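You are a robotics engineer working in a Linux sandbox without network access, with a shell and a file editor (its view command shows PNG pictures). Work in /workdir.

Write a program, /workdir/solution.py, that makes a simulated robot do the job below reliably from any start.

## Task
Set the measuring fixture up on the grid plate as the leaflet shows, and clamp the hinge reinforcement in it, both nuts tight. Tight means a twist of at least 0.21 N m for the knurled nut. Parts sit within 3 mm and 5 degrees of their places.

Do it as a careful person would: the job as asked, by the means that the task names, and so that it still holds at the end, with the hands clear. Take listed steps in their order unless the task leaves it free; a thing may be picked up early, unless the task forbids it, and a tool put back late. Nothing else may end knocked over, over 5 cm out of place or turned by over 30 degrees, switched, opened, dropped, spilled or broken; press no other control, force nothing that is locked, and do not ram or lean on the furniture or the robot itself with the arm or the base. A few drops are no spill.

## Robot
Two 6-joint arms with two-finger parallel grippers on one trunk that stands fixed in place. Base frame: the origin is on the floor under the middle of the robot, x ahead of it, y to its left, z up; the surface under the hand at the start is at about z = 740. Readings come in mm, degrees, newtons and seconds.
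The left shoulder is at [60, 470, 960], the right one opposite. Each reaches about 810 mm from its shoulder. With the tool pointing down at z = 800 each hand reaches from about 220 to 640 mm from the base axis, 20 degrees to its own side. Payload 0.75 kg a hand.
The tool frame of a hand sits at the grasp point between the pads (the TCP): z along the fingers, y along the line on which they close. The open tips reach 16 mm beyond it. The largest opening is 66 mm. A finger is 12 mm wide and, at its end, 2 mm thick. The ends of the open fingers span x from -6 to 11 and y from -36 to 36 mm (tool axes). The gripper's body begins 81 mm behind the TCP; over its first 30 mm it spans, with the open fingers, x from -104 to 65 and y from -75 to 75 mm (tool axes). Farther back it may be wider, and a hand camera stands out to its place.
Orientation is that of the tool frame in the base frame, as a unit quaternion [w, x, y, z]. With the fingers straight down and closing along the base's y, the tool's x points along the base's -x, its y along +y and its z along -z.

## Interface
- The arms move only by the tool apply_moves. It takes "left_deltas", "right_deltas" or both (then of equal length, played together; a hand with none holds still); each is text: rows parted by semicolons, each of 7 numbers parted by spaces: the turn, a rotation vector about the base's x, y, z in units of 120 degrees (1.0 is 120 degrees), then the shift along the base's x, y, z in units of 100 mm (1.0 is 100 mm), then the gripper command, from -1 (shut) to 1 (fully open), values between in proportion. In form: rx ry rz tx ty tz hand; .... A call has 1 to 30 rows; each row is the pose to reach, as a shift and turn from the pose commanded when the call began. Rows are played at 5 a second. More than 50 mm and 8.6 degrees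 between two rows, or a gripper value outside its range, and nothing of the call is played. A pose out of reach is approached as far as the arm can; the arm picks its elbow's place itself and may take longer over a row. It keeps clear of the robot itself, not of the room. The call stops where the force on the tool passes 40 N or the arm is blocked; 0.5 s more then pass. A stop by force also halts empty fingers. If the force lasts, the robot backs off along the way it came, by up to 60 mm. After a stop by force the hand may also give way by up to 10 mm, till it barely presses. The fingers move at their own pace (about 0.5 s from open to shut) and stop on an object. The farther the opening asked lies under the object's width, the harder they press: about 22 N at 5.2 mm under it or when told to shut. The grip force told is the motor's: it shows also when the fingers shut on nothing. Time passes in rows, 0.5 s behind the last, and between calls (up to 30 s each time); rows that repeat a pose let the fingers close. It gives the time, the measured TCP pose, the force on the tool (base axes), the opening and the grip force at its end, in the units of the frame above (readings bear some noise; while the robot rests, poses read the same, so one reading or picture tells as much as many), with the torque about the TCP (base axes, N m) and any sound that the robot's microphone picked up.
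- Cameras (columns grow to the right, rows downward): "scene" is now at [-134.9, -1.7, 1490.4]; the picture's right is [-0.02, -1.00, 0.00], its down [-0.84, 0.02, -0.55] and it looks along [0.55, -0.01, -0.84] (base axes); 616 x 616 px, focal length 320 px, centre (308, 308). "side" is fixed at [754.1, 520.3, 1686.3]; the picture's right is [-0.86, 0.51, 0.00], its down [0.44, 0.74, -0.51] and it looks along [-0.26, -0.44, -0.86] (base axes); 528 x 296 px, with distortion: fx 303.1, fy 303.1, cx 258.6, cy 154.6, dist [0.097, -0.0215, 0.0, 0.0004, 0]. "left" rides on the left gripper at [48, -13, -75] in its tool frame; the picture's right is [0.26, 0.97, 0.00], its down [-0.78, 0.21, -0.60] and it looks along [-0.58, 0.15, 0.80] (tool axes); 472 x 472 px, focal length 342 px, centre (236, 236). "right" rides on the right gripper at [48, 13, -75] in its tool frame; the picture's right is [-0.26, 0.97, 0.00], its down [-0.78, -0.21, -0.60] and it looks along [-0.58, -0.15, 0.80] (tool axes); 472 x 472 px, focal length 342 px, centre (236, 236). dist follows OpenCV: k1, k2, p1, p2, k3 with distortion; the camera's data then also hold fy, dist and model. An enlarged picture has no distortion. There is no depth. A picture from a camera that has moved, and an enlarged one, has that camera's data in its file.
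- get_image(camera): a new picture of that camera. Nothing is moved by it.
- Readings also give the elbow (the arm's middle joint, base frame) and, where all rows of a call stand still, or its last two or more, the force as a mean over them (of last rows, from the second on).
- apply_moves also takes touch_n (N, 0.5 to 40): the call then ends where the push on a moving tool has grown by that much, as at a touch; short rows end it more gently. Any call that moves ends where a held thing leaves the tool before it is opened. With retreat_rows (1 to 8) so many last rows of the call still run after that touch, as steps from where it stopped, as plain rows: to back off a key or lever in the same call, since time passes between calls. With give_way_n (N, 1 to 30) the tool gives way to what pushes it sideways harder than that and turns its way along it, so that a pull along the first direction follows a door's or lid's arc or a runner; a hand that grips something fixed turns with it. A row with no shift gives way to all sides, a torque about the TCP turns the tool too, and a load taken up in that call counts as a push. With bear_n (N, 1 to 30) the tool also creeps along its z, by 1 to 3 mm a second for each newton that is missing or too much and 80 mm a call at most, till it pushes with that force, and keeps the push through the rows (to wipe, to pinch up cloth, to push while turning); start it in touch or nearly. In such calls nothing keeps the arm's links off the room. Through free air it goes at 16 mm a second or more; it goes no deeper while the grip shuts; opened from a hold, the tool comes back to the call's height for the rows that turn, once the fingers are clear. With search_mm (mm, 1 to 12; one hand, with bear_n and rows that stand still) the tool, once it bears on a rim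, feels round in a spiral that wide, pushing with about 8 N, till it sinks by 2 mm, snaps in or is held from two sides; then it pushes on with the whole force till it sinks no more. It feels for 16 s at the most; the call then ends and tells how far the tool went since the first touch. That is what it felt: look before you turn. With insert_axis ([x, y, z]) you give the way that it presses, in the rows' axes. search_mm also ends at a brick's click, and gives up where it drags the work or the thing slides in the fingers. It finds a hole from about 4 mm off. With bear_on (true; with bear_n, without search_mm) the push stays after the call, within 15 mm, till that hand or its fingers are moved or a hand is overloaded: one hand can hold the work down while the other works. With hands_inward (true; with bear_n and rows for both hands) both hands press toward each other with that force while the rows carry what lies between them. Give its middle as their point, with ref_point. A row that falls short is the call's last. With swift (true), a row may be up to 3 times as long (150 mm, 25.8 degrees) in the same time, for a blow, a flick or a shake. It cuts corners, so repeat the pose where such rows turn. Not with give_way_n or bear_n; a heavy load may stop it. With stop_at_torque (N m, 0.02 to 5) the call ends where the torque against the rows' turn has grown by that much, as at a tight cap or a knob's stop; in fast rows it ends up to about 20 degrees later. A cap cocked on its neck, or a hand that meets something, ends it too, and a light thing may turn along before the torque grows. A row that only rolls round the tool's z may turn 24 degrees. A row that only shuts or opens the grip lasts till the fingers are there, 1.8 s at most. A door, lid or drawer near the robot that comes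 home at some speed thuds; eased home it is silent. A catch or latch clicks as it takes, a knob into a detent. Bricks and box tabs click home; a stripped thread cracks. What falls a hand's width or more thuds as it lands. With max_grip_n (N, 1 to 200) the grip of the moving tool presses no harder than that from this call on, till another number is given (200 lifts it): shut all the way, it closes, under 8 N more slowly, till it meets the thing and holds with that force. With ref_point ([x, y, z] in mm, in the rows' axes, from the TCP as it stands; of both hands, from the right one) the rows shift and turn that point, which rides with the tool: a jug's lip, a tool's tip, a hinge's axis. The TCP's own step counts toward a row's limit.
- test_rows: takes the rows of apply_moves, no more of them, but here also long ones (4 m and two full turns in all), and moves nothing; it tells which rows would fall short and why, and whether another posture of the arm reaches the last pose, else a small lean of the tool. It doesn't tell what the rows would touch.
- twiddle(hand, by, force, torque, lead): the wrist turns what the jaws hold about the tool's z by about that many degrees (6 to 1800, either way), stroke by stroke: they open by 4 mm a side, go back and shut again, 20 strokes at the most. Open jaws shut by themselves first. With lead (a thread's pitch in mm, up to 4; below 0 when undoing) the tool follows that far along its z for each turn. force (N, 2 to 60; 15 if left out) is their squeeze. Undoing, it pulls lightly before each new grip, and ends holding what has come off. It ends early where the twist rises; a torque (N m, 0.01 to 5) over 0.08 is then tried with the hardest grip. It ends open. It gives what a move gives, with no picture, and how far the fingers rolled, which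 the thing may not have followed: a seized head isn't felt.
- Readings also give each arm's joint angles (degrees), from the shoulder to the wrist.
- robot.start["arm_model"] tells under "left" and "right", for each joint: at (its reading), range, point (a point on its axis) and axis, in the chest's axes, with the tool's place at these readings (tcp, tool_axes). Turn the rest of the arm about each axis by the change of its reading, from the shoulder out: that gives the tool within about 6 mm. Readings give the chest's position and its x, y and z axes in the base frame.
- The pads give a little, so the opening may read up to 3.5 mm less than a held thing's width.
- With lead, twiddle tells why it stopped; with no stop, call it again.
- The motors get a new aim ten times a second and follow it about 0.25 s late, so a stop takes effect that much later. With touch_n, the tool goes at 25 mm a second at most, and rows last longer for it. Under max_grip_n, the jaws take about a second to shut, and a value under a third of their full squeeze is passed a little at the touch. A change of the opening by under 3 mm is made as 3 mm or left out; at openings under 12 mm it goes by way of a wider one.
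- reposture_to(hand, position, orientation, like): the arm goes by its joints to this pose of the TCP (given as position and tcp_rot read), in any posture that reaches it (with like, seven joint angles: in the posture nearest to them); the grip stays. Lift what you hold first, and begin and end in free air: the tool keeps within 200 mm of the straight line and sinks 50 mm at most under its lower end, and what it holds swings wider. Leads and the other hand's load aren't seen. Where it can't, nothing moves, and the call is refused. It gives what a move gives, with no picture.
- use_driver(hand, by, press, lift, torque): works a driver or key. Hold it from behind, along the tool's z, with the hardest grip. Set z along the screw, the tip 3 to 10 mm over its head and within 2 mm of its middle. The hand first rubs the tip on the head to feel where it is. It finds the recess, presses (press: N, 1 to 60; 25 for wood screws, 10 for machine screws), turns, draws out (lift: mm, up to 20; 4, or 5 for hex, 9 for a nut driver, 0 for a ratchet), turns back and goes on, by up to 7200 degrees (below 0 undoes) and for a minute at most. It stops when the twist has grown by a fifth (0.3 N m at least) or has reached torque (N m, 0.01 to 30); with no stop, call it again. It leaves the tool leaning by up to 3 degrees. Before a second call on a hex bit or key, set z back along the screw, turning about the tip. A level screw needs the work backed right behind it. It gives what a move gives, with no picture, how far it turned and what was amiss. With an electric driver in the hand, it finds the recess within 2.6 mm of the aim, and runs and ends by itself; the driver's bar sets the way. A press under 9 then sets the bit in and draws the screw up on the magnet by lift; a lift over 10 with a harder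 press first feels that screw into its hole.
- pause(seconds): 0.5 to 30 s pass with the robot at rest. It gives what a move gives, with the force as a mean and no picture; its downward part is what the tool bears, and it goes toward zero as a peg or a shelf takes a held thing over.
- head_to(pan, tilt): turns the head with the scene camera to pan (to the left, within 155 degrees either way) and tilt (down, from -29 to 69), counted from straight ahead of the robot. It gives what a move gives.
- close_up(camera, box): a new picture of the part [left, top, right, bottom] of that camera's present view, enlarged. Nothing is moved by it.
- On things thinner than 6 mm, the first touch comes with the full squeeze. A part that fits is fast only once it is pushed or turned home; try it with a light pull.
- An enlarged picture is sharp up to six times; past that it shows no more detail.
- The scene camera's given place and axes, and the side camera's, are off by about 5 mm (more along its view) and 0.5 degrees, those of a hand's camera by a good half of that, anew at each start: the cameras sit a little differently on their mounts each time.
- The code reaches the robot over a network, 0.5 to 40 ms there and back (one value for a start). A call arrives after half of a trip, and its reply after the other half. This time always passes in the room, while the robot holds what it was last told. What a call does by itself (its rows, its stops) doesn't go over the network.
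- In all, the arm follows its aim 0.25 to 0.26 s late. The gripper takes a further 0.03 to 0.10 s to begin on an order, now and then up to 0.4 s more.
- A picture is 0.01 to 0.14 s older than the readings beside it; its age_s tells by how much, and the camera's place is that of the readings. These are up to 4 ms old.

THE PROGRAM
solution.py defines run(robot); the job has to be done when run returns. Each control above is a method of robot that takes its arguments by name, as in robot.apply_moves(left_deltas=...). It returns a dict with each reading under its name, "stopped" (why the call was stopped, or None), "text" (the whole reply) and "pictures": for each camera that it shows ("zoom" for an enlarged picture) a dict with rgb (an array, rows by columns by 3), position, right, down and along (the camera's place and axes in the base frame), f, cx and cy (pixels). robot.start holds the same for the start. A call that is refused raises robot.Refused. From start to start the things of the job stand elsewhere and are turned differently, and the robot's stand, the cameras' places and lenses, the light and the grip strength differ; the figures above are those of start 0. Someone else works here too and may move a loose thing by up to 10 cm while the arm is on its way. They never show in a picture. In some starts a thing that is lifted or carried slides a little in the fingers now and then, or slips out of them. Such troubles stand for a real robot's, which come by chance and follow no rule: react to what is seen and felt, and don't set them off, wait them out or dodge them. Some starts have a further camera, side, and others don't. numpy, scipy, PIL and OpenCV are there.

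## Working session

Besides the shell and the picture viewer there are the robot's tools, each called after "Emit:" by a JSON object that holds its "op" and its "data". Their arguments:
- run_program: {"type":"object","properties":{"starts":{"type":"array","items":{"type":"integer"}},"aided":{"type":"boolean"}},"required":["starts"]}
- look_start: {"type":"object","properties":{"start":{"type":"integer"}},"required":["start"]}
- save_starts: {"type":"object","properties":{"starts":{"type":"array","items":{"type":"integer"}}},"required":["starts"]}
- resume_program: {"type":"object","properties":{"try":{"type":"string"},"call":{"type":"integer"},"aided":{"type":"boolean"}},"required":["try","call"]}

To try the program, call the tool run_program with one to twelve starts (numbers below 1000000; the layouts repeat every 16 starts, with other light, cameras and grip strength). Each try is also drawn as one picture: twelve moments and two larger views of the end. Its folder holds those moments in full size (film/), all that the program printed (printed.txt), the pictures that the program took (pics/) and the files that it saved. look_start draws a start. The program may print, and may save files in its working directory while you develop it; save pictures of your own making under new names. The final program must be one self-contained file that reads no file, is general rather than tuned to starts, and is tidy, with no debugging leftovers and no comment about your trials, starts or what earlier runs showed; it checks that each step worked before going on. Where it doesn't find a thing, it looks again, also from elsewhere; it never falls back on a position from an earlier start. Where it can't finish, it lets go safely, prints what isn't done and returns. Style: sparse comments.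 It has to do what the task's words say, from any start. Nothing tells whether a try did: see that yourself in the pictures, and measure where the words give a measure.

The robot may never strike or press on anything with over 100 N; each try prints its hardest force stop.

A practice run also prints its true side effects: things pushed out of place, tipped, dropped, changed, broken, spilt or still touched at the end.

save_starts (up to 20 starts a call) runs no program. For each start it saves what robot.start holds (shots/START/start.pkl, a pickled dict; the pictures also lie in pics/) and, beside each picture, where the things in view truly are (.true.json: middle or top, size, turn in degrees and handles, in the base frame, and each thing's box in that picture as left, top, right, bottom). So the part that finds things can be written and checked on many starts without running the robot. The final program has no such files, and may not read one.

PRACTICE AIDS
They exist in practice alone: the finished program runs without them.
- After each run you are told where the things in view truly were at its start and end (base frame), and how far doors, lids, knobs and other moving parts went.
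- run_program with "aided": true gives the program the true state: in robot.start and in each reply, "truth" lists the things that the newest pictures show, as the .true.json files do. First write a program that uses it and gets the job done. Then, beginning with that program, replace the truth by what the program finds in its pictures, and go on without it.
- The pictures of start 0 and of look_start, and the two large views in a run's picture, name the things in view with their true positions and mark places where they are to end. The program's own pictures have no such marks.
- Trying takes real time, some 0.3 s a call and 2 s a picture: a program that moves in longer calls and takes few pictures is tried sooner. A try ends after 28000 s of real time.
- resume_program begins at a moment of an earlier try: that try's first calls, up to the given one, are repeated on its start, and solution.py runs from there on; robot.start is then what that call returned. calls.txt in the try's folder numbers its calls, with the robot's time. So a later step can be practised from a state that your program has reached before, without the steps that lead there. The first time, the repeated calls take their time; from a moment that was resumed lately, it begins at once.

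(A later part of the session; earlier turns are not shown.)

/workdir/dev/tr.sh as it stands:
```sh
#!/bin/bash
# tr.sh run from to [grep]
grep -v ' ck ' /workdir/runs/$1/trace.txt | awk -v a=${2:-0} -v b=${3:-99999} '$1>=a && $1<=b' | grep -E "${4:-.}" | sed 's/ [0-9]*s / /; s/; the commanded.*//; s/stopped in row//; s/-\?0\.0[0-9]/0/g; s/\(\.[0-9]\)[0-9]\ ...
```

Emit:
{"op": "run_program", "data": {"starts": [17,18,20,23,25,26]}}

```text
start 17: the program ran to its end; ended at 1856 s after 1304 calls; force stops 5, the hardest at 40 N; side effects: none; picture: runs/028_start17/film.png
truly, at the start (base frame, mm): short gold column middle [260.0, 504.0, 762.0], turned 70.0 degrees; locating pin middle [514.0, 607.0, 757.0], turned -169.0 degrees; short gold column middle [508.0, 438.0, 762.0], turned -88.0 degrees; rest pad middle [395.0, 191.0, 750.0], turned 44.0 degrees; tall blue column middle [738.0, 509.0, 772.0], turned 49.0 degrees; locating pin middle [401.0, 444.0, 757.0], turned 1.0 degrees; tall blue column middle [690.0, 478.0, 772.0], turned -82.0 degrees; rest pad middle [358.0, 186.0, 750.0], turned -144.0 degrees; reference sphere middle [710.0, 316.0, 776.0], turned -170.0 degrees; reference sphere middle [697.0, 263.0, 776.0], turned -135.0 degrees; hinge reinforcement middle [626.0, -122.0, 755.0], turned -14.0 degrees; short black spacer middle [381.0, 87.0, 761.0], turned 73.0 degrees; clamp finger middle [394.0, -171.0, 745.0], turned -23.0 degrees; long white spacer middle [641.0, 49.0, 771.0], turned 156.0 degrees; clamp finger middle [364.0, -87.0, 745.0], turned -140.0 degrees; knurled nut middle [476.0, -244.0, 748.0], turned 94.0 degrees
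truly, at the end (base frame, mm): short gold column middle [555.0, 245.0, 768.0], turned 15.0 degrees; locating pin middle [505.0, 245.0, 796.0], turned 148.0 degrees; short gold column middle [505.0, 245.0, 768.0], turned -119.0 degrees; rest pad middle [555.0, 245.0, 790.0], turned 47.0 degrees; tall blue column middle [505.0, 95.0, 778.0], turned 38.0 degrees; locating pin middle [505.0, 95.0, 816.0], turned 1.0 degrees; tall blue column middle [555.0, 95.0, 778.0], turned -112.0 degrees; rest pad middle [555.0, 95.0, 810.0], turned -168.0 degrees; reference sphere middle [455.0, 295.0, 782.0], turned 100.0 degrees; reference sphere middle [455.0, 45.0, 782.0], turned -135.0 degrees; hinge reinforcement middle [530.0, 171.0, 815.0], turned -90.0 degrees; short black spacer middle [604.0, 246.0, 781.0], turned 102.0 degrees; clamp finger middle [583.0, 94.0, 827.0], turned -87.0 degrees; long white spacer middle [605.0, 96.0, 791.0], turned -155.0 degrees; clamp finger middle [583.0, 245.0, 807.0], turned -90.0 degrees; knurled nut middle [605.0, 95.0, 840.0], turned -178.0 degrees
The fixture is set up and the hinge reinforcement is clamped.

start 18: the program ran to its end; ended at 1870 s after 1324 calls; force stops 11, the hardest at 40 N; side effects: none; picture: runs/028_start18/film.png
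truly, at the start (base frame, mm): short gold column middle [749.0, 346.0, 762.0], turned -12.0 degrees; locating pin middle [452.0, 515.0, 749.0], turned -172.0 degrees; short gold column middle [360.0, 295.0, 762.0], turned -90.0 degrees; rest pad middle [353.0, 412.0, 750.0], turned -76.0 degrees; tall blue column middle [324.0, 155.0, 772.0], turned -90.0 degrees; locating pin middle [568.0, 233.0, 757.0], turned -25.0 degrees; tall blue column middle [308.0, 222.0, 772.0], turned 164.0 degrees; reference sphere middle [547.0, 301.0, 751.0], turned -176.0 degrees; reference sphere middle [748.0, 288.0, 776.0], turned 117.0 degrees; hinge reinforcement middle [617.0, -255.0, 755.0], turned -147.0 degrees; short black spacer middle [551.0, -125.0, 761.0], turned 51.0 degrees; clamp finger middle [403.0, -167.0, 745.0], turned -165.0 degrees; long white spacer middle [499.0, -387.0, 771.0], turned 66.0 degrees; clamp finger middle [436.0, -343.0, 745.0], turned -17.0 degrees; knurled nut middle [350.0, -22.0, 748.0], turned -154.0 degrees; knurled nut middle [457.0, -256.0, 748.0], turned 167.0 degrees
truly, at the end (base frame, mm): short gold column middle [555.0, 145.0, 768.0], turned -2.0 degrees; locating pin middle [505.0, 145.0, 796.0], turned -33.0 degrees; short gold column middle [505.0, 145.0, 768.0], turned -98.0 degrees; tall blue column middle [555.0, -5.0, 778.0], turned -115.0 degrees; tall blue column middle [505.0, -5.0, 778.0], turned -47.0 degrees; reference sphere middle [455.0, 195.0, 782.0], turned 16.0 degrees; reference sphere middle [455.0, -55.0, 782.0], turned 96.0 degrees; hinge reinforcement middle [531.0, 69.0, 815.0], turned -90.0 degrees; short black spacer middle [605.0, 145.0, 781.0], turned 130.0 degrees; clamp finger middle [582.0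, 144.0, 807.0], turned -87.0 degrees; long white spacer middle [605.0, -5.0, 791.0], turned -165.0 degrees; clamp finger middle [582.0, -5.0, 827.0], turned -90.0 degrees; knurled nut middle [605.0, 145.0, 820.0], turned -122.0 degrees; knurled nut middle [605.0, -5.0, 840.0], turned -81.0 degrees; pin holder middle [460.0, 370.0, 751.0], turned -90.0 degrees; column holder middle [565.0, 424.0, 751.0], turned -92.0 degrees
The fixture is set up and the hinge reinforcement is clamped.

start 20: the program ran to its end; ended at 2611 s after 1776 calls; force stops 6, the hardest at 40 N; side effects: none; picture: runs/028_start20/film.png
truly, at the start (base frame, mm): short gold column middle [350.0, 186.0, 762.0], turned -73.0 degrees; locating pin middle [422.0, 358.0, 757.0], turned 78.0 degrees; short gold column middle [285.0, 149.0, 762.0], turned 173.0 degrees; rest pad middle [689.0, 399.0, 750.0], turned -43.0 degrees; tall blue column middle [470.0, 571.0, 772.0], turned -116.0 degrees; locating pin middle [648.0, 164.0, 757.0], turned 163.0 degrees; tall blue column middle [513.0, 324.0, 751.0], turned -77.0 degrees; rest pad middle [512.0, 519.0, 750.0], turned 119.0 degrees; reference sphere middle [275.0, 457.0, 776.0], turned 150.0 degrees; reference sphere middle [363.0, 448.0, 776.0], turned 17.0 degrees; hinge reinforcement middle [716.0, -296.0, 755.0], turned -123.0 degrees; short black spacer middle [546.0, -200.0, 761.0], turned -115.0 degrees; clamp finger middle [357.0, -278.0, 745.0], turned -114.0 degrees; long white spacer middle [699.0, 107.0, 771.0], turned -33.0 degrees; clamp finger middle [563.0, -380.0, 745.0], turned -161.0 degrees; knurled nut middle [328.0, -412.0, 748.0], turned 154.0 degrees
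truly, at the end (base frame, mm): short gold column middle [555.0, 145.0, 768.0], turned -95.0 degrees; locating pin middle [504.0, 145.0, 796.0], turned 49.0 degrees; short gold column middle [505.0, 145.0, 768.0], turned -167.0 degrees; rest pad middle [555.0, -5.0, 810.0], turned -92.0 degrees; tall blue column middle [505.0, -5.0, 778.0], turned -109.0 degrees; locating pin middle [505.0, -5.0, 816.0], turned 123.0 degrees; tall blue column middle [555.0, -5.0, 778.0], turned 31.0 degrees; rest pad middle [555.0, 145.0, 790.0], turned 86.0 degrees; reference sphere middle [455.0, -55.0, 782.0], turned 127.0 degrees; reference sphere middle [510.0, 232.0, 761.0], turned -82.0 degrees; hinge reinforcement middle [530.0, 70.0, 815.0], turned -90.0 degrees; short black spacer middle [604.0, 145.0, 781.0], turned -57.0 degrees; clamp finger middle [583.0, 143.0, 807.0], turned -87.0 degrees; long white spacer middle [605.0, -6.0, 791.0], turned -84.0 degrees; clamp finger middle [582.0, -5.0, 827.0], turned -90.0 degrees; knurled nut middle [605.0, -5.0, 840.0], turned -13.0 degrees
A nut is down and was turned with the whole grip, but its twist was not felt.
The fixture is set up and the hinge reinforcement is clamped.

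start 23: the program ran to its end; ended at 535 s after 317 calls; force stops 0; side effects: none; picture: runs/028_start23/film.png
truly, at the start (base frame, mm): short gold column middle [583.0, 333.0, 762.0], turned 53.0 degrees; locating pin middle [404.0, 155.0, 757.0], turned 178.0 degrees; short gold column middle [369.0, -181.0, 762.0], turned 138.0 degrees; rest pad middle [701.0, 249.0, 750.0], turned -106.0 degrees; tall blue column middle [556.0, 70.0, 772.0], turned -27.0 degrees; locating pin middle [408.0, -77.0, 757.0], turned -143.0 degrees; tall blue column middle [326.0, -40.0, 772.0], turned 150.0 degrees; rest pad middle [400.0, 323.0, 750.0], turned 42.0 degrees; reference sphere middle [682.0, -97.0, 776.0], turned 131.0 degrees; reference sphere middle [306.0, 209.0, 776.0], turned 143.0 degrees; hinge reinforcement middle [621.0, -490.0, 755.0], turned 106.0 degrees; short black spacer middle [485.0, -617.0, 761.0], turned 39.0 degrees; clamp finger middle [351.0, -269.0, 745.0], turned -17.0 degrees; long white spacer middle [401.0, -335.0, 771.0], turned -33.0 degrees; clamp finger middle [421.0, -498.0, 745.0], turned 51.0 degrees; knurled nut middle [606.0, -318.0, 748.0], turned -148.0 degrees
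truly, at the end (base frame, mm): short gold column middle [555.0, -55.0, 768.0], turned 95.0 degrees; short gold column middle [505.0, -55.0, 768.0], turned 98.0 degrees; tall blue column middle [578.0, 74.0, 751.0], turned -90.0 degrees; locating pin middle [408.0, -77.0, 757.0], turned -143.0 degrees; tall blue column middle [555.0, -205.0, 778.0], turned 119.0 degrees; reference sphere middle [682.0, -97.0, 776.0], turned 131.0 degrees; reference sphere middle [306.0, 209.0, 776.0], turned 143.0 degrees; hinge reinforcement middle [621.0, -490.0, 755.0], turned 106.0 degrees; short black spacer middle [485.0, -617.0, 761.0], turned 39.0 degrees; clamp finger middle [351.0, -269.0, 745.0], turned -17.0 degrees; long white spacer middle [401.0, -335.0, 771.0], turned -33.0 degrees; clamp finger middle [421.0, -498.0, 745.0], turned 51.0 degrees; knurled nut middle [606.0, -318.0, 748.0], turned -148.0 degrees; knurled nut middle [518.0, -386.0, 748.0], turned 49.0 degrees
Not done: the right blue column is not in its place.
Not done: the left rest pad is not in its place.
Not done: the right rest pad is not in its place.
Not done: the left locating pin is not in its place.
Not done: the right locating pin is not in its place.
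Not done: the left black spacer is not in its place.
Not done: the right white spacer is not in its place.
Not done: the hinge reinforcement is not in its place.
Not done: the left clamp finger is not in its place.
Not done: the right clamp finger is not in its place.
Not done: the left knurled nut is not in its place.
Not done: the right knurled nut is not in its place.
Not done: the left reference sphere is not in its place.
Not done: the right reference sphere is not in its place.
The last trouble: no way was found to take the blue column.

start 25: the program crashed; ended at 3300 s after 1570 calls; force stops 0; side effects: none; picture: runs/028_start25/film.png
truly, at the start (base frame, mm): short gold column middle [266.0, 361.0, 762.0], turned 75.0 degrees; locating pin middle [479.0, 145.0, 757.0], turned 49.0 degrees; short gold column middle [410.0, 152.0, 762.0], turned -116.0 degrees; rest pad middle [696.0, 294.0, 750.0], turned 157.0 degrees; tall blue column middle [785.0, 306.0, 772.0], turned -24.0 degrees; locating pin middle [670.0, 70.0, 757.0], turned -28.0 degrees; tall blue column middle [366.0, 246.0, 772.0], turned -104.0 degrees; rest pad middle [566.0, 421.0, 750.0], turned 88.0 degrees; reference sphere middle [517.0, 251.0, 776.0], turned -122.0 degrees; reference sphere middle [619.0, 396.0, 751.0], turned -178.0 degrees; hinge reinforcement middle [705.0, -381.0, 755.0], turned 58.0 degrees; short black spacer middle [337.0, -156.0, 761.0], turned -11.0 degrees; clamp finger middle [338.0, -475.0, 745.0], turned 100.0 degrees; long white spacer middle [554.0, -323.0, 771.0], turned 5.0 degrees; clamp finger middle [372.0, -425.0, 745.0], turned -93.0 degrees; knurled nut middle [269.0, -170.0, 748.0], turned 117.0 degrees
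truly, at the end (base frame, mm): short gold column middle [555.0, 45.0, 768.0], turned -134.0 degrees; locating pin middle [505.0, 45.0, 796.0], turned 36.0 degrees; short gold column middle [505.0, 45.0, 768.0], turned -146.0 degrees; tall blue column middle [505.0, -105.0, 778.0], turned -12.0 degrees; tall blue column middle [555.0, -105.0, 778.0], turned -147.0 degrees; reference sphere middle [517.0, 251.0, 776.0], turned -122.0 degrees; reference sphere middle [619.0, 396.0, 751.0], turned -178.0 degrees; hinge reinforcement middle [534.0, -29.0, 815.0], turned -87.0 degrees; short black spacer middle [605.0, 46.0, 781.0], turned 20.0 degrees; clamp finger middle [338.0, -475.0, 745.0], turned 100.0 degrees; long white spacer middle [606.0, -105.0, 791.0], turned 64.0 degrees; clamp finger middle [372.0, -425.0, 745.0], turned -93.0 degrees; knurled nut middle [269.0, -170.0, 748.0], turned 117.0 degrees; knurled nut middle [556.0, -497.0, 748.0], turned -98.0 degrees; column holder middle [608.0, 272.0, 751.0], turned -88.0 degrees; pin holder middle [460.0, 270.0, 751.0], turned -90.0 degrees
Traceback (most recent call last):
  File "solution.py", line 2516, in run
    job.work()
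    ~~~~~~~~^^
  File "solution.py", line 2478, in work
    self.take_stock()
    ~~~~~~~~~~~~~~~^^
  File "solution.py", line 2470, in take_stock
    cell.search()
    ~~~~~~~~~~~^^
  File "solution.py", line 1875, in search
    hand, known = self.face(Thing(NUT, Pose([*spot[:2], level_under(spot, self.things)])), (300, 360))
                  ~~~~~~~~~^^^^^^^^^^^^^^^^^^^^^^^^^^^^^^^^^^^^^^^^^^^^^^^^^^^^^^^^^^^^^^^^^^^^^^^^^^^
  File "solution.py", line 1841, in face
    self.park(but=hand)
    ~~~~~~~~~^^^^^^^^^^
  File "solution.py", line 1710, in park
    self.go(arm, PARK[hand])
    ~~~~~~~^^^^^^^^^^^^^^^^^
  File "solution.py", line 1703, in go
    if arm.follow(route(arm, q, self.others(*without), load)):
       ~~~~~~~~~~^^^^^^^^^^^^^^^^^^^^^^^^^^^^^^^^^^^^^^^^^^^^
  File "solution.py", line 557, in follow
    return self.send(poses[1:], **options)
           ~~~~~~~~~^^^^^^^^^^^^^^^^^^^^^^
  File "solution.py", line 537, in send
    reply = self.rig.call("apply_moves", **{self.hand + "_deltas": text}, **options)
  File "solution.py", line 627, in call
    reply = getattr(self.robot, name)(**arguments)
  File "solution.py", line 2549, in g
    if s.n>3600 or _tm.time()-s.t0>5400: raise SystemError("watchdog")
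                                         ^^^^^^^^^^^^^^^^^^^^^^^^^^^^^
SystemError: watchdog

start 26: the program ran to its end; ended at 630 s after 432 calls; force stops 0; side effects: none; picture: runs/028_start26/film.png
truly, at the start (base frame, mm): short gold column middle [393.0, 181.0, 762.0], turned -122.0 degrees; locating pin middle [484.0, 533.0, 757.0], turned -169.0 degrees; short gold column middle [681.0, 176.0, 762.0], turned -30.0 degrees; rest pad middle [679.0, 478.0, 750.0], turned 150.0 degrees; tall blue column middle [281.0, 367.0, 772.0], turned -116.0 degrees; locating pin middle [358.0, 277.0, 757.0], turned 100.0 degrees; tall blue column middle [676.0, 212.0, 751.0], turned -78.0 degrees; rest pad middle [497.0, 487.0, 750.0], turned -86.0 degrees; reference sphere middle [547.0, 514.0, 776.0], turned -175.0 degrees; reference sphere middle [732.0, 369.0, 776.0], turned -109.0 degrees; hinge reinforcement middle [733.0, -243.0, 755.0], turned 160.0 degrees; short black spacer middle [341.0, -45.0, 761.0], turned -54.0 degrees; clamp finger middle [488.0, -268.0, 745.0], turned 105.0 degrees; long white spacer middle [554.0, -290.0, 771.0], turned -130.0 degrees; clamp finger middle [376.0, -233.0, 745.0], turned -125.0 degrees; knurled nut middle [478.0, -116.0, 748.0], turned -102.0 degrees
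truly, at the end (base frame, mm): short gold column middle [555.0, 145.0, 768.0], turned -112.0 degrees; locating pin middle [484.0, 533.0, 757.0], turned -169.0 degrees; short gold column middle [505.0, 145.0, 768.0], turned -110.0 degrees; rest pad middle [692.0, -64.0, 750.0], turned 120.0 degrees; tall blue column middle [555.0, -5.0, 778.0], turned 60.0 degrees; locating pin middle [358.0, 277.0, 757.0], turned 100.0 degrees; tall blue column middle [505.0, -5.0, 778.0], turned 14.0 degrees; rest pad middle [555.0, 145.0, 790.0], turned -136.0 degrees; reference sphere middle [547.0, 514.0, 776.0], turned -175.0 degrees; reference sphere middle [732.0, 369.0, 776.0], turned -109.0 degrees; hinge reinforcement middle [733.0, -243.0, 755.0], turned 160.0 degrees; short black spacer middle [341.0, -45.0, 761.0], turned -54.0 degrees; clamp finger middle [488.0, -268.0, 745.0], turned 105.0 degrees; long white spacer middle [554.0, -290.0, 771.0], turned -130.0 degrees; clamp finger middle [376.0, -233.0, 745.0], turned -125.0 degrees; knurled nut middle [478.0, -116.0, 748.0], turned -102.0 degrees
Not done: the right rest pad is not in its place.
Not done: the left locating pin is not in its place.
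Not done: the right locating pin is not in its place.
Not done: the left black spacer is not in its place.
Not done: the right white spacer is not in its place.
Not done: the hinge reinforcement is not in its place.
Not done: the left clamp finger is not in its place.
Not done: the right clamp finger is not in its place.
Not done: the left knurled nut is not in its place.
Not done: the right knurled nut is not in its place.
Not done: the left reference sphere is not in its place.
Not done: the right reference sphere is not in its place.
The last trouble: no way was found to take the rest pad.
```

```bash
cd /workdir; for r in 17 18 20; do echo "== $r"; dev/tr.sh 028_start$r 0 9999 "TROUBLE|STOP|gone|searched|SOUND" | head -40; done
```

```text
== 17
402 STOP  2 (right hand): the force on the tool passed its limit at 40 N (the readings are from after the stop)
402 TROUBLE the right hand was stopped
404 STOP  5 (right hand): the force on the tool passed its limit at 40 N (the readings are from after the stop)
408 STOP  3 (right hand): the force on the tool passed its limit at 40 N (the readings are from after the stop)
411 STOP  3 (right hand): the force on the tool passed its limit at 40 N (the readings are from after the stop)
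414 STOP  4 (right hand): the force on the tool passed its limit at 40 N (the readings are from after the stop)
644 TROUBLE the hinge reinforcement does not go in
977 STOP  5 (left hand): the torque grew by the amount asked
982 STOP  6 (left hand): the torque grew by the amount asked
987 STOP  3 (left hand): the torque grew by the amount asked
1004 STOP  2 (left hand): the torque grew by the amount asked
1009 STOP  3 (left hand): the torque grew by the amount asked
1195 STOP  9 (left hand): the torque grew by the amount asked
1200 STOP  9 (left hand): the torque grew by the amount asked
1205 STOP  9 (left hand): the torque grew by the amount asked
1222 STOP  3 (left hand): the torque grew by the amount asked
1227 STOP  3 (left hand): the torque grew by the amount asked
== 18
519 STOP  1 (right hand): the force on the tool passed its limit at 40 N (the readings are from after the stop)
519 TROUBLE the right hand was stopped
609 STOP  4 (left hand): the force on the tool passed its limit at 40 N (the readings are from after the stop)
609 TROUBLE the left arm was stopped on its way
612 STOP  3 (left hand): the force on the tool passed its limit at 40 N (the readings are from after the stop)
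615 STOP  4 (left hand): the force on the tool passed its limit at 40 N (the readings are from after the stop)
914 STOP  9 (left hand): the torque grew by the amount asked
919 STOP  6 (left hand): the torque grew by the amount asked
924 STOP  6 (left hand): the torque grew by the amount asked
941 STOP  3 (left hand): the torque grew by the amount asked
946 STOP  2 (left hand): the torque grew by the amount asked
977 STOP  9 (right hand): the force on the tool passed its limit at 40 N (the readings are from after the stop)
999 STOP  3 (right hand): the force on the tool passed its limit at 40 N (the readings are from after the stop)
1028 STOP  4 (right hand): the force on the tool passed its limit at 40 N (the readings are from after the stop)
1090 STOP  4 (right hand): the force on the tool passed its limit at 40 N (the readings are from after the stop)
1160 STOP  4 (right hand): the force on the tool passed its limit at 40 N (the readings are from after the stop)
1169 STOP  4 (right hand): the force on the tool passed its limit at 40 N (the readings are from after the stop)
1191 STOP  4 (right hand): the force on the tool passed its limit at 40 N (the readings are from after the stop)
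1204 STOP  3 (right hand): the torque grew by the amount asked
1209 STOP  3 (right hand): the torque grew by the amount asked
1214 STOP  3 (right hand): the torque grew by the amount asked
1231 STOP  3 (right hand): the torque grew by the amount asked
1236 STOP  3 (right hand): the torque grew by the amount asked
== 20
313 TROUBLE the locating pin was missed
319 TROUBLE no clear way for the left hand
455 TROUBLE the hinge reinforcement is not where it was
708 STOP  2 (left hand): the force on the tool passed its limit at 40 N (the readings are from after the stop)
708 TROUBLE the left hand was stopped
866 STOP  3 (left hand): the torque grew by the amount asked
883 STOP  3 (left hand): the torque grew by the amount asked
888 STOP  3 (left hand): the torque grew by the amount asked
948 STOP  2 (right hand): the force on the tool passed its limit at 40 N (the readings are from after the stop)
948 TROUBLE the right hand was stopped
988 STOP  2 (left hand): the force on the tool passed its limit at 40 N (the readings are from after the stop)
988 TROUBLE the left hand was stopped
1068 STOP  5 (right hand): the force on the tool passed its limit at 40 N (the readings are from after the stop)
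1117 STOP  4 (right hand): the force on the tool passed its limit at 40 N (the readings are from after the stop)
1236 STOP  4 (right hand): the force on the tool passed its limit at 40 N (the readings are from after the stop)
1418 TROUBLE the reference sphere is not where it was
1433 gone clamp finger [579 150 807]
1438 searched reference sphere [437 205 770] 0.3 0.6
1492 TROUBLE the reference sphere sticks
1525 gone reference sphere [501 199 782]
1537 searched reference sphere [498 248 751] 0.2 0
1578 STOP  5 (left hand): the held thing left the tool
1578 TROUBLE the left arm was stopped on its way
1601 searched reference sphere [275 95.5 751] 0.4 0.7
1607 searched reference sphere [522 260 751] 0.3 0.2
1677 gone reference sphere [454 202 782]
1680 searched reference sphere [451 200 781] 0.5 0.7
1681 searched reference sphere [497 262 751] 0.2 0.2
1726 TROUBLE no reference sphere was found
1742 searched reference sphere [451 199 782] 0.6 0.7
```

View /workdir/runs/028_start20/film.png

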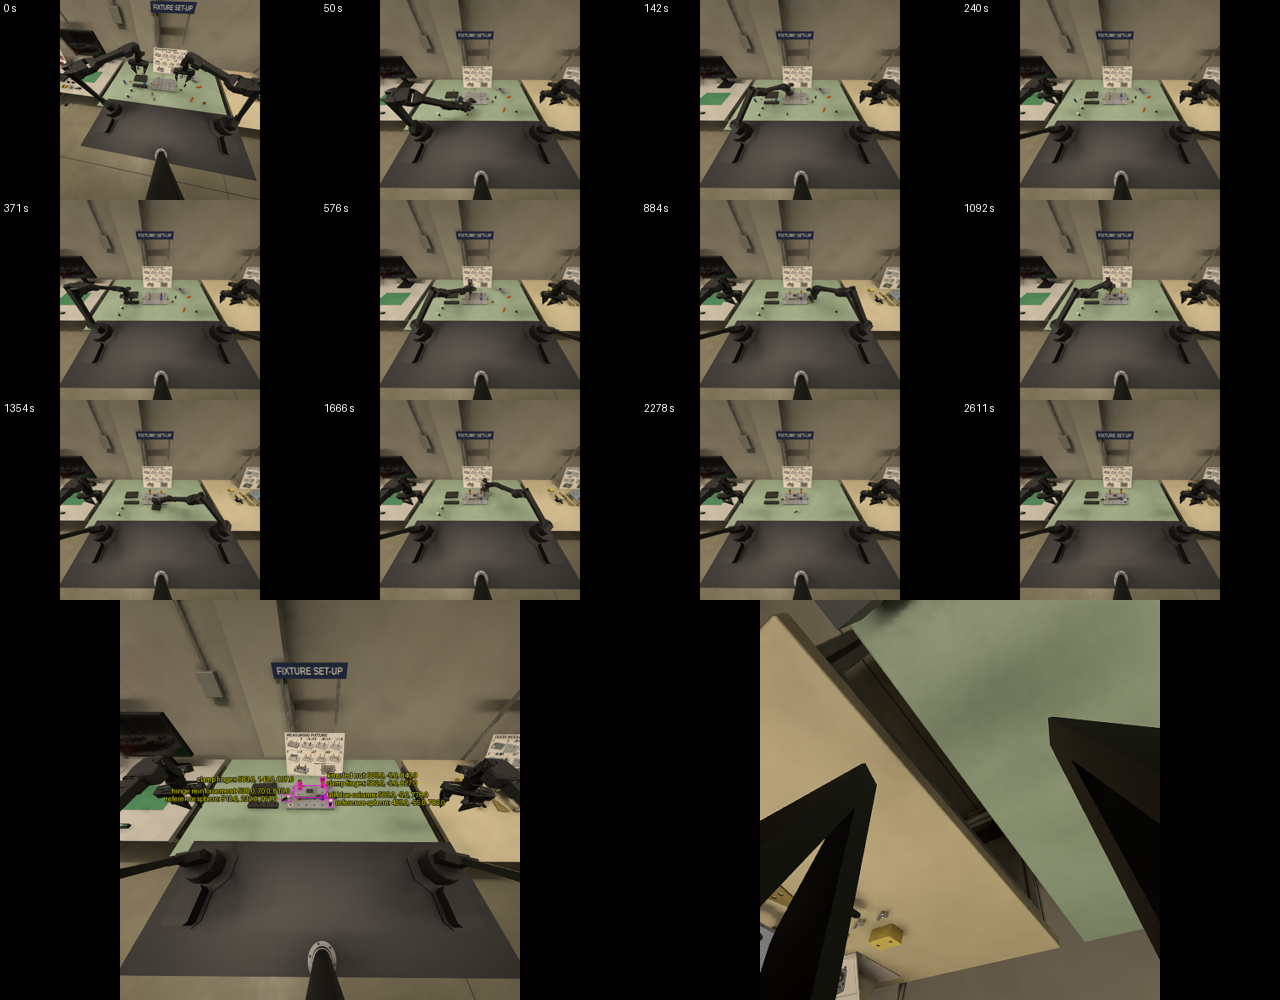

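```bash
cd /workdir && dev/tr.sh 028_start20 1400 1776 | grep -v settle | head -90
```

```text
1412 enter [0 0 0] [2.5 -0.3 -4.3] 0.2 2.6
1415 home [2.9 -0.2 0.1] 0.4 0.1 [-21.6 14.9 7.0]
1418 look [-1.6 -3.7 0] 0.1 0.2
1418 TROUBLE the reference sphere is not where it was
1421 inspect reference sphere [-3.4 -2.2 0] 0.1 0.1
1433 gone clamp finger [579 150 807]
1435 inspect clamp finger [0.5 -1.9 0.3] 3.0 0.9
1435 found 0 0 ()
1438 searched reference sphere [437 205 770] 0.3 0.6
1438 ===== reference sphere 8.5 ((left 1)) 0
1440 look [0.5 0.5 -0.7] 2.3 0.7
1443 look [0 -0.2 -0.6] 0 0.7
1447 grasp [-6.7 0.3 8.1] 16.8 22.8
1450 in hand 0.7 [0 0.2 -0.5] [0 0.2 0.5]
1452 in hand 0.8 [0 0 0] [0 -0.1 0]
1454 down [0.5 0.5 0.7] 0.2 2.0
1458 look [-1.0 -1.5 -0.3] -0.9 0.7
1462 ===== reference sphere 0.5 ((left 0)) 0
1464 look [0.2 0 -0.7] 0.7 0.7
1467 look [-0.1 0 0] -0.8 0.8
1471 grasp [2.1 0.4 26.0] 21.8 23.0
1474 in hand 0.7 [0 0.2 -0.8] [-0.4 0 0]
1476 wide 0.6 0.8 (9.4 23.54)
1476 in hand 0.8 [-2.5 -0.2 -0.9] [2.7 -23.3 0.2]
1489 enter [0 0 0] [0 0 -3.9] 0.3 0
1492 home [3.3 -0.8 4.9] 0.3 6.9 [-9.7 6.0 12.4]
1492 TROUBLE the reference sphere sticks
1494 in hand 0.8 [-0.1 0 -0.8] [0 0.2 0]
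1496 in hand 0.9 [0 0 -0.3] [0 0 0]
1506 enter [0 0 0] [-0.3 -1.8 -5.0] 0.5 0
1509 home [-0.8 -0.5 -4.2] 0.5 0 [-2.8 2.9 5.1]
1512 look [3.1 -0.5 0] -0.1 0
1525 gone reference sphere [501 199 782]
1525 found 0 0 ()
1537 searched reference sphere [498 248 751] 0.2 0
1561 ===== reference sphere 6.3 ((left 60)) 0
1564 look [-0.9 -1.9 -0.4] -0.9 0.6
1567 look [0 0.2 -0.3] 0 0.7
1574 grasp [-10.4 0.4 5.4] 16.8 23.7
1577 in hand 0.7 [0.4 0.3 -0.5] [0.3 1.5 -0.5]
1578 STOP  5 (left hand): the held thing left the tool
1578 TROUBLE the left arm was stopped on its way
1582 inspect reference sphere [-3.0 3.5 5.2] -0.3 0
1594 found 0 0 ()
1601 searched reference sphere [275 95.5 751] 0.4 0.7
1607 searched reference sphere [522 260 751] 0.3 0.2
1631 ===== reference sphere 2.9 ((left 50)) 0
1634 look [1.0 0.3 -1.0] 2.8 0.6
1637 look [0.4 0 0] 0 0.7
1645 grasp [-9.9 0.3 2.8] 16.8 22.9
1648 in hand 0.7 [-0.4 0.2 0.6] [0 0.7 0]
1650 in hand 0.7 [-0.1 0 0] [0 0.2 0]
1656 enter [0 0 0] [0.3 0 -4.0] 0.4 0.4
1662 home [0.4 1.0 0.9] 0.6 5.2 [-9.5 4.5 10.3]
1665 look [2.1 2.8 1.2] 0.2 0.3
1677 gone reference sphere [454 202 782]
1677 found 0 1 ()
1680 searched reference sphere [451 200 781] 0.5 0.7
1681 searched reference sphere [497 262 751] 0.2 0.2
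1726 found 0 0 ()
1726 TROUBLE no reference sphere was found
1737 found 0 0 ()
1742 searched reference sphere [451 199 782] 0.6 0.7
1742 ===== reference sphere 2.1 ((left 30)) 0
1744 look [0.8 0.1 -0.3] -0.8 0.5
1747 look [-0.2 -0.2 -0.2] -0.4 0.6
1755 grasp [15.3 -0.7 29.3] 23.4 23.5
1758 in hand 0.6 [1.6 0 -0.2] [0.4 3.1 -0.2]
1760 in hand 0.6 [0 0.1 0.7] [-0.4 -1.8 0.2]
1767 enter [0 0 0] [0 -0.2 -4.7] 0.3 1.7
1769 home [-2.4 0 -3.3] 0.1 0 [-9.3 12.8 5.2]
1772 look [0.6 -0.1 0.1] 0.1 0.7
```

```bash
cd /workdir && dev/tr.sh 028_start20 1380 1418; cat dev/views.py; cd dev; S=300 C=4 python3 views.py 028_start20:1418,1438,1474,1476,1494,1512,1537,1601,1607,1665,1680,1772
```

```text
1382 ===== reference sphere 0.4 ((left 0)) 0
1384 look [0 0.2 -0.3] -0.1 0.7
1387 look [0.4 0 0] 0.1 0.7
1389 settle [1.4 0.1 0]
1391 settle [-0.8 -0.3 0]
1393 grasp [4.1 -0.4 25.9] 21.8 22.7
1396 wide 0.8 0.9 (10.5 26.12)
1396 in hand 0.9 [-2.9 0 -2.1] [0.6 -27.3 0.1]
1398 in hand 0.9 [0 0 -0.1] [0 0 0]
1400 settle [2.4 0.5 0]
1402 settle [3.9 -1.5 0]
1404 settle [-1.7 0.3 0]
1406 settle [-2.1 -0.6 0]
1408 settle [2.3 -1.8 0]
1410 settle [-1.7 1.5 0]
1412 enter [0 0 0] [2.5 -0.3 -4.3] 0.2 2.6
1415 home [2.9 -0.2 0.1] 0.4 0.1 [-21.6 14.9 7.0]
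1418 look [-1.6 -3.7 0] 0.1 0.2
1418 TROUBLE the reference sphere is not where it was
"""views.py run:n,n,... ... : traced views with overlays -> tmp/a.png"""
from lib import *
ims=[]; size=int(os.environ.get('S',300))
for a in sys.argv[1:]:
    run,ns=a.split(':'); V=[l for l in load(run) if l[0]=='view']
    for n in ns.split(','):
        for l in V:
            if l[1].split()[0]==n:
                d=dict(l[2]); d['rgb']=cv2.imdecode(d.pop('jpg'),1); v=mkview(d)
                ims.append(label(overlay(v,[Thing(SH[s],p) for s,p in l[3]],size,flip=v.pose.R[2,1]>0),run[:3]+'_'+run[9:]+' '+' '.join(l[1].split()[::2][:2])))
save('a.png',grid(ims,min(len(ims),int(os.environ.get('C',4)))))
```

View /workdir/tmp/a.png

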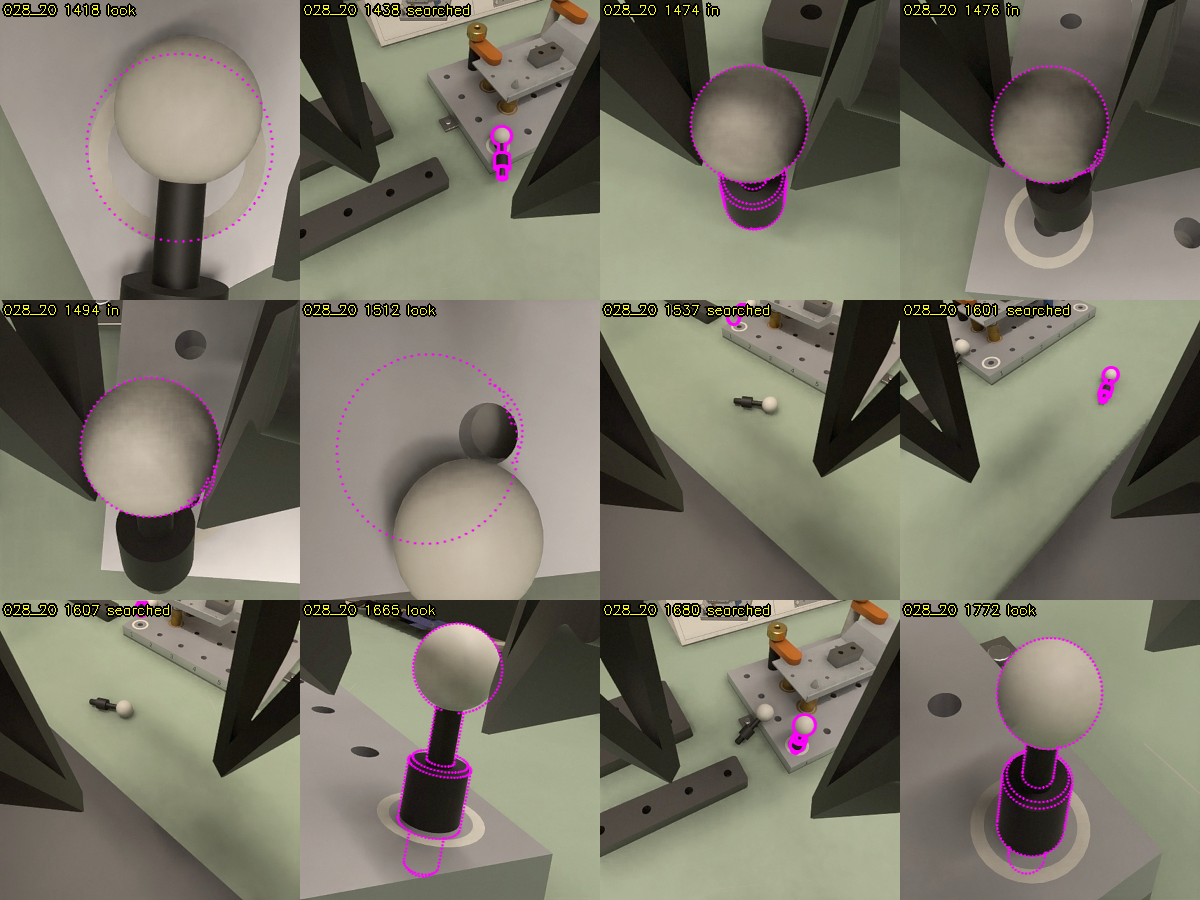

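```bash
cd /workdir && dev/tr.sh 028_start23 125 320 | grep -v settle | head -60; echo; dev/tr.sh 028_start26 185 330 | grep -v settle | head -60
```

```text
126 enter [-0.9 -0.8 0] [-0.3 -0.5 -4.8] 0.2 2.6
129 home [0 -0.5 0.1] 0.2 1.2 [2.5 3.2 5.0]
132 look [-0.5 0 0.3] -0.4 0.8
136 ===== blue column 0.1 ((right 10)) 0
138 look [0 0.5 -0.2] 1.5 0.8
141 look [-0.1 -0.3 -0.6] 1.5 0.8
145 grasp [2.5 0.2 6.6] 20.7 31.8
148 in hand 0.7 [0.8 0 -1.1] [0 -0.8 0]
150 in hand 0.7 [0 0 0] [0 0 0]
164 enter [0 0 0] [0.2 -0.4 -4.7] 0.1 0
166 home [0 -0.6 -0.8] 0.1 0 [-7.2 -3.3 4.9]
169 look [-0.3 0 0] -1.4 0.8
173 ===== blue column 5.8 ((right 50)) 0
175 look [-0.5 0.2 0.4] 0.6 0.8
178 look [0.3 0 0] 1.2 0.8
186 grasp [15.5 0.5 24.1] 20.9 32.3
189 wide 0.5 0.7 (0.9 0.45)
189 wide 0.7 0.8 (0.7 0.49)
189 in hand 0.8 [5.2 0 4.0] [-0.5 1.8 0.6]
190 STOP  4 (right hand): the held thing left the tool
190 TROUBLE the right arm was stopped on its way
194 inspect blue column [-4.2 -0.9 5.1] -0.6 0
206 found 1 0 ((blue column [582 73.0 751] 90))
208 inspect blue column [0.1 -0.4 0] 4.6 0.9
208 TROUBLE no way was found to take the blue column
214 inspect blue column [0.3 -0.6 0.4] -0.8 0.9
214 TROUBLE no way was found to take the blue column
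220 inspect blue column [0 -0.4 0.3] 2.8 0.9
220 TROUBLE no way was found to take the blue column
226 inspect blue column [0 -0.6 0.2] 2.0 0.9
226 TROUBLE no way was found to take the blue column
232 inspect blue column [0.1 -0.4 0.4] 0 0.9
232 TROUBLE no way was found to take the blue column
238 inspect blue column [0.2 -0.5 0.4] 1.0 0.9
238 TROUBLE no way was found to take the blue column
244 inspect blue column [0 -0.3 0.3] -0.3 0.9
244 TROUBLE no way was found to take the blue column
250 inspect blue column [0 -0.3 0] -2.3 0.9
250 TROUBLE no way was found to take the blue column
256 inspect blue column [0.2 -0.3 0.2] -1.4 0.9
256 TROUBLE no way was found to take the blue column
262 inspect blue column [0.4 -0.8 0.3] -2.7 0.9
262 TROUBLE no way was found to take the blue column
268 inspect blue column [-0.2 -0.4 0.2] 0.1 0.9
268 TROUBLE no way was found to take the blue column
274 inspect blue column [0 -0.3 0.2] -0.9 0.9
274 TROUBLE no way was found to take the blue column
280 inspect blue column [0 -0.2 -0.2] -0.3 0.9
280 TROUBLE no way was found to take the blue column
286 inspect blue column [0.9 -0.9 0.8] 0.3 0.9
286 TROUBLE no way was found to take the blue column
292 inspect blue column [0.3 -0.5 0] 1.1 0.9
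292 TROUBLE no way was found to take the blue column
298 inspect blue column [1.0 -0.7 0.9] 0 0.9
298 TROUBLE no way was found to take the blue column
304 inspect blue column [0 -0.4 0.3] 1.4 0.9
304 TROUBLE no way was found to take the blue column
310 inspect blue column [-0.1 -0.6 0.2] 1.2 0.8
310 TROUBLE no way was found to take the blue column
316 inspect blue column [0.1 -0.6 0.4] 1.9 0.9

188 ===== blue column 14.4 ((left 30) (right 60)) 0
190 look [0.5 0 0.3] -0.1 0.7
193 look [0 0 0.2] 0.2 0.8
197 grasp [-6.6 0.4 19.6] 20.5 33.3
200 in hand 0.8 [0 0 -0.2] [0 0 0]
202 in hand 0.8 [0.1 0 0.3] [0 0.1 0.1]
205 down [0.3 1.0 1.6] 0.4 3.4
209 look [4.9 -2.7 0] 6.0 0.8
213 ===== blue column 3.2 ((right 60)) 0
215 look [0 0.4 -0.6] -179.7 0.8
218 look [0 0 -0.5] -179.2 0.7
224 grasp [-14.0 -1.0 18.3] 20.8 32.8
227 in hand 0.8 [1.3 -0.2 -1.2] [-0.1 1.0 -0.2]
230 in hand 0.8 [0 0 -0.1] [0 0.4 0]
239 enter [0 0 0] [0.4 0.5 -5.3] 0 0.2
241 home [0.2 0.6 0.6] 0 0.5 [-16.5 -11.7 7.2]
244 look [-0.3 0 0.4] 0.1 0.8
248 ===== rest pad 1.6 ((left 15)) 0
250 look [0.4 0 -0.2] -0.9 0.8
253 look [0 0.2 -0.1] -0.6 0.8
257 grasp [3.3 0.8 15.1] 16.7 32.6
260 in hand 0.8 [0.4 0 -0.5] [0 -0.2 0]
262 in hand 0.8 [0 0 0] [0 0.2 0]
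271 enter [0 0 0] [1.7 0.6 -4.3] 0.6 0.3
274 home [1.8 0.9 0.5] 0.7 1.6 [-4.7 3.4 6.9]
277 look [0.5 -0.2 0] -1.1 0.9
281 ===== rest pad 3.5 ((left 40)) 0
283 look [0.6 0.2 0.4] -0.5 0.8
286 look [0 0 0.1] -0.3 0.7
290 grasp [5.8 0.2 16.5] 16.4 33.2
293 in hand 0.7 [0.5 0 -1.4] [0 0.1 0]
295 in hand 0.7 [1.2 0 1.5] [0 0.2 0]
300 enter [0 0 0] [1.1 0 -4.8] 0.1 1.5
302 home [1.3 0 -0.1] 0.1 0 [-9.0 9.6 4.5]
305 look [-9.8 7.6 0] -0.4 0.2
305 TROUBLE the rest pad is not where it was
309 inspect rest pad [-2.2 -0.1 0] 0 0.1
321 found 1 0 ((rest pad [689 -70.0 750] 180))
323 inspect rest pad [-0.1 0.1 0] 0.1 0.7
323 TROUBLE no way was found to take the rest pad
329 inspect rest pad [0.2 0.5 -0.2] 0.4 0.7
329 TROUBLE no way was found to take the rest pad
```

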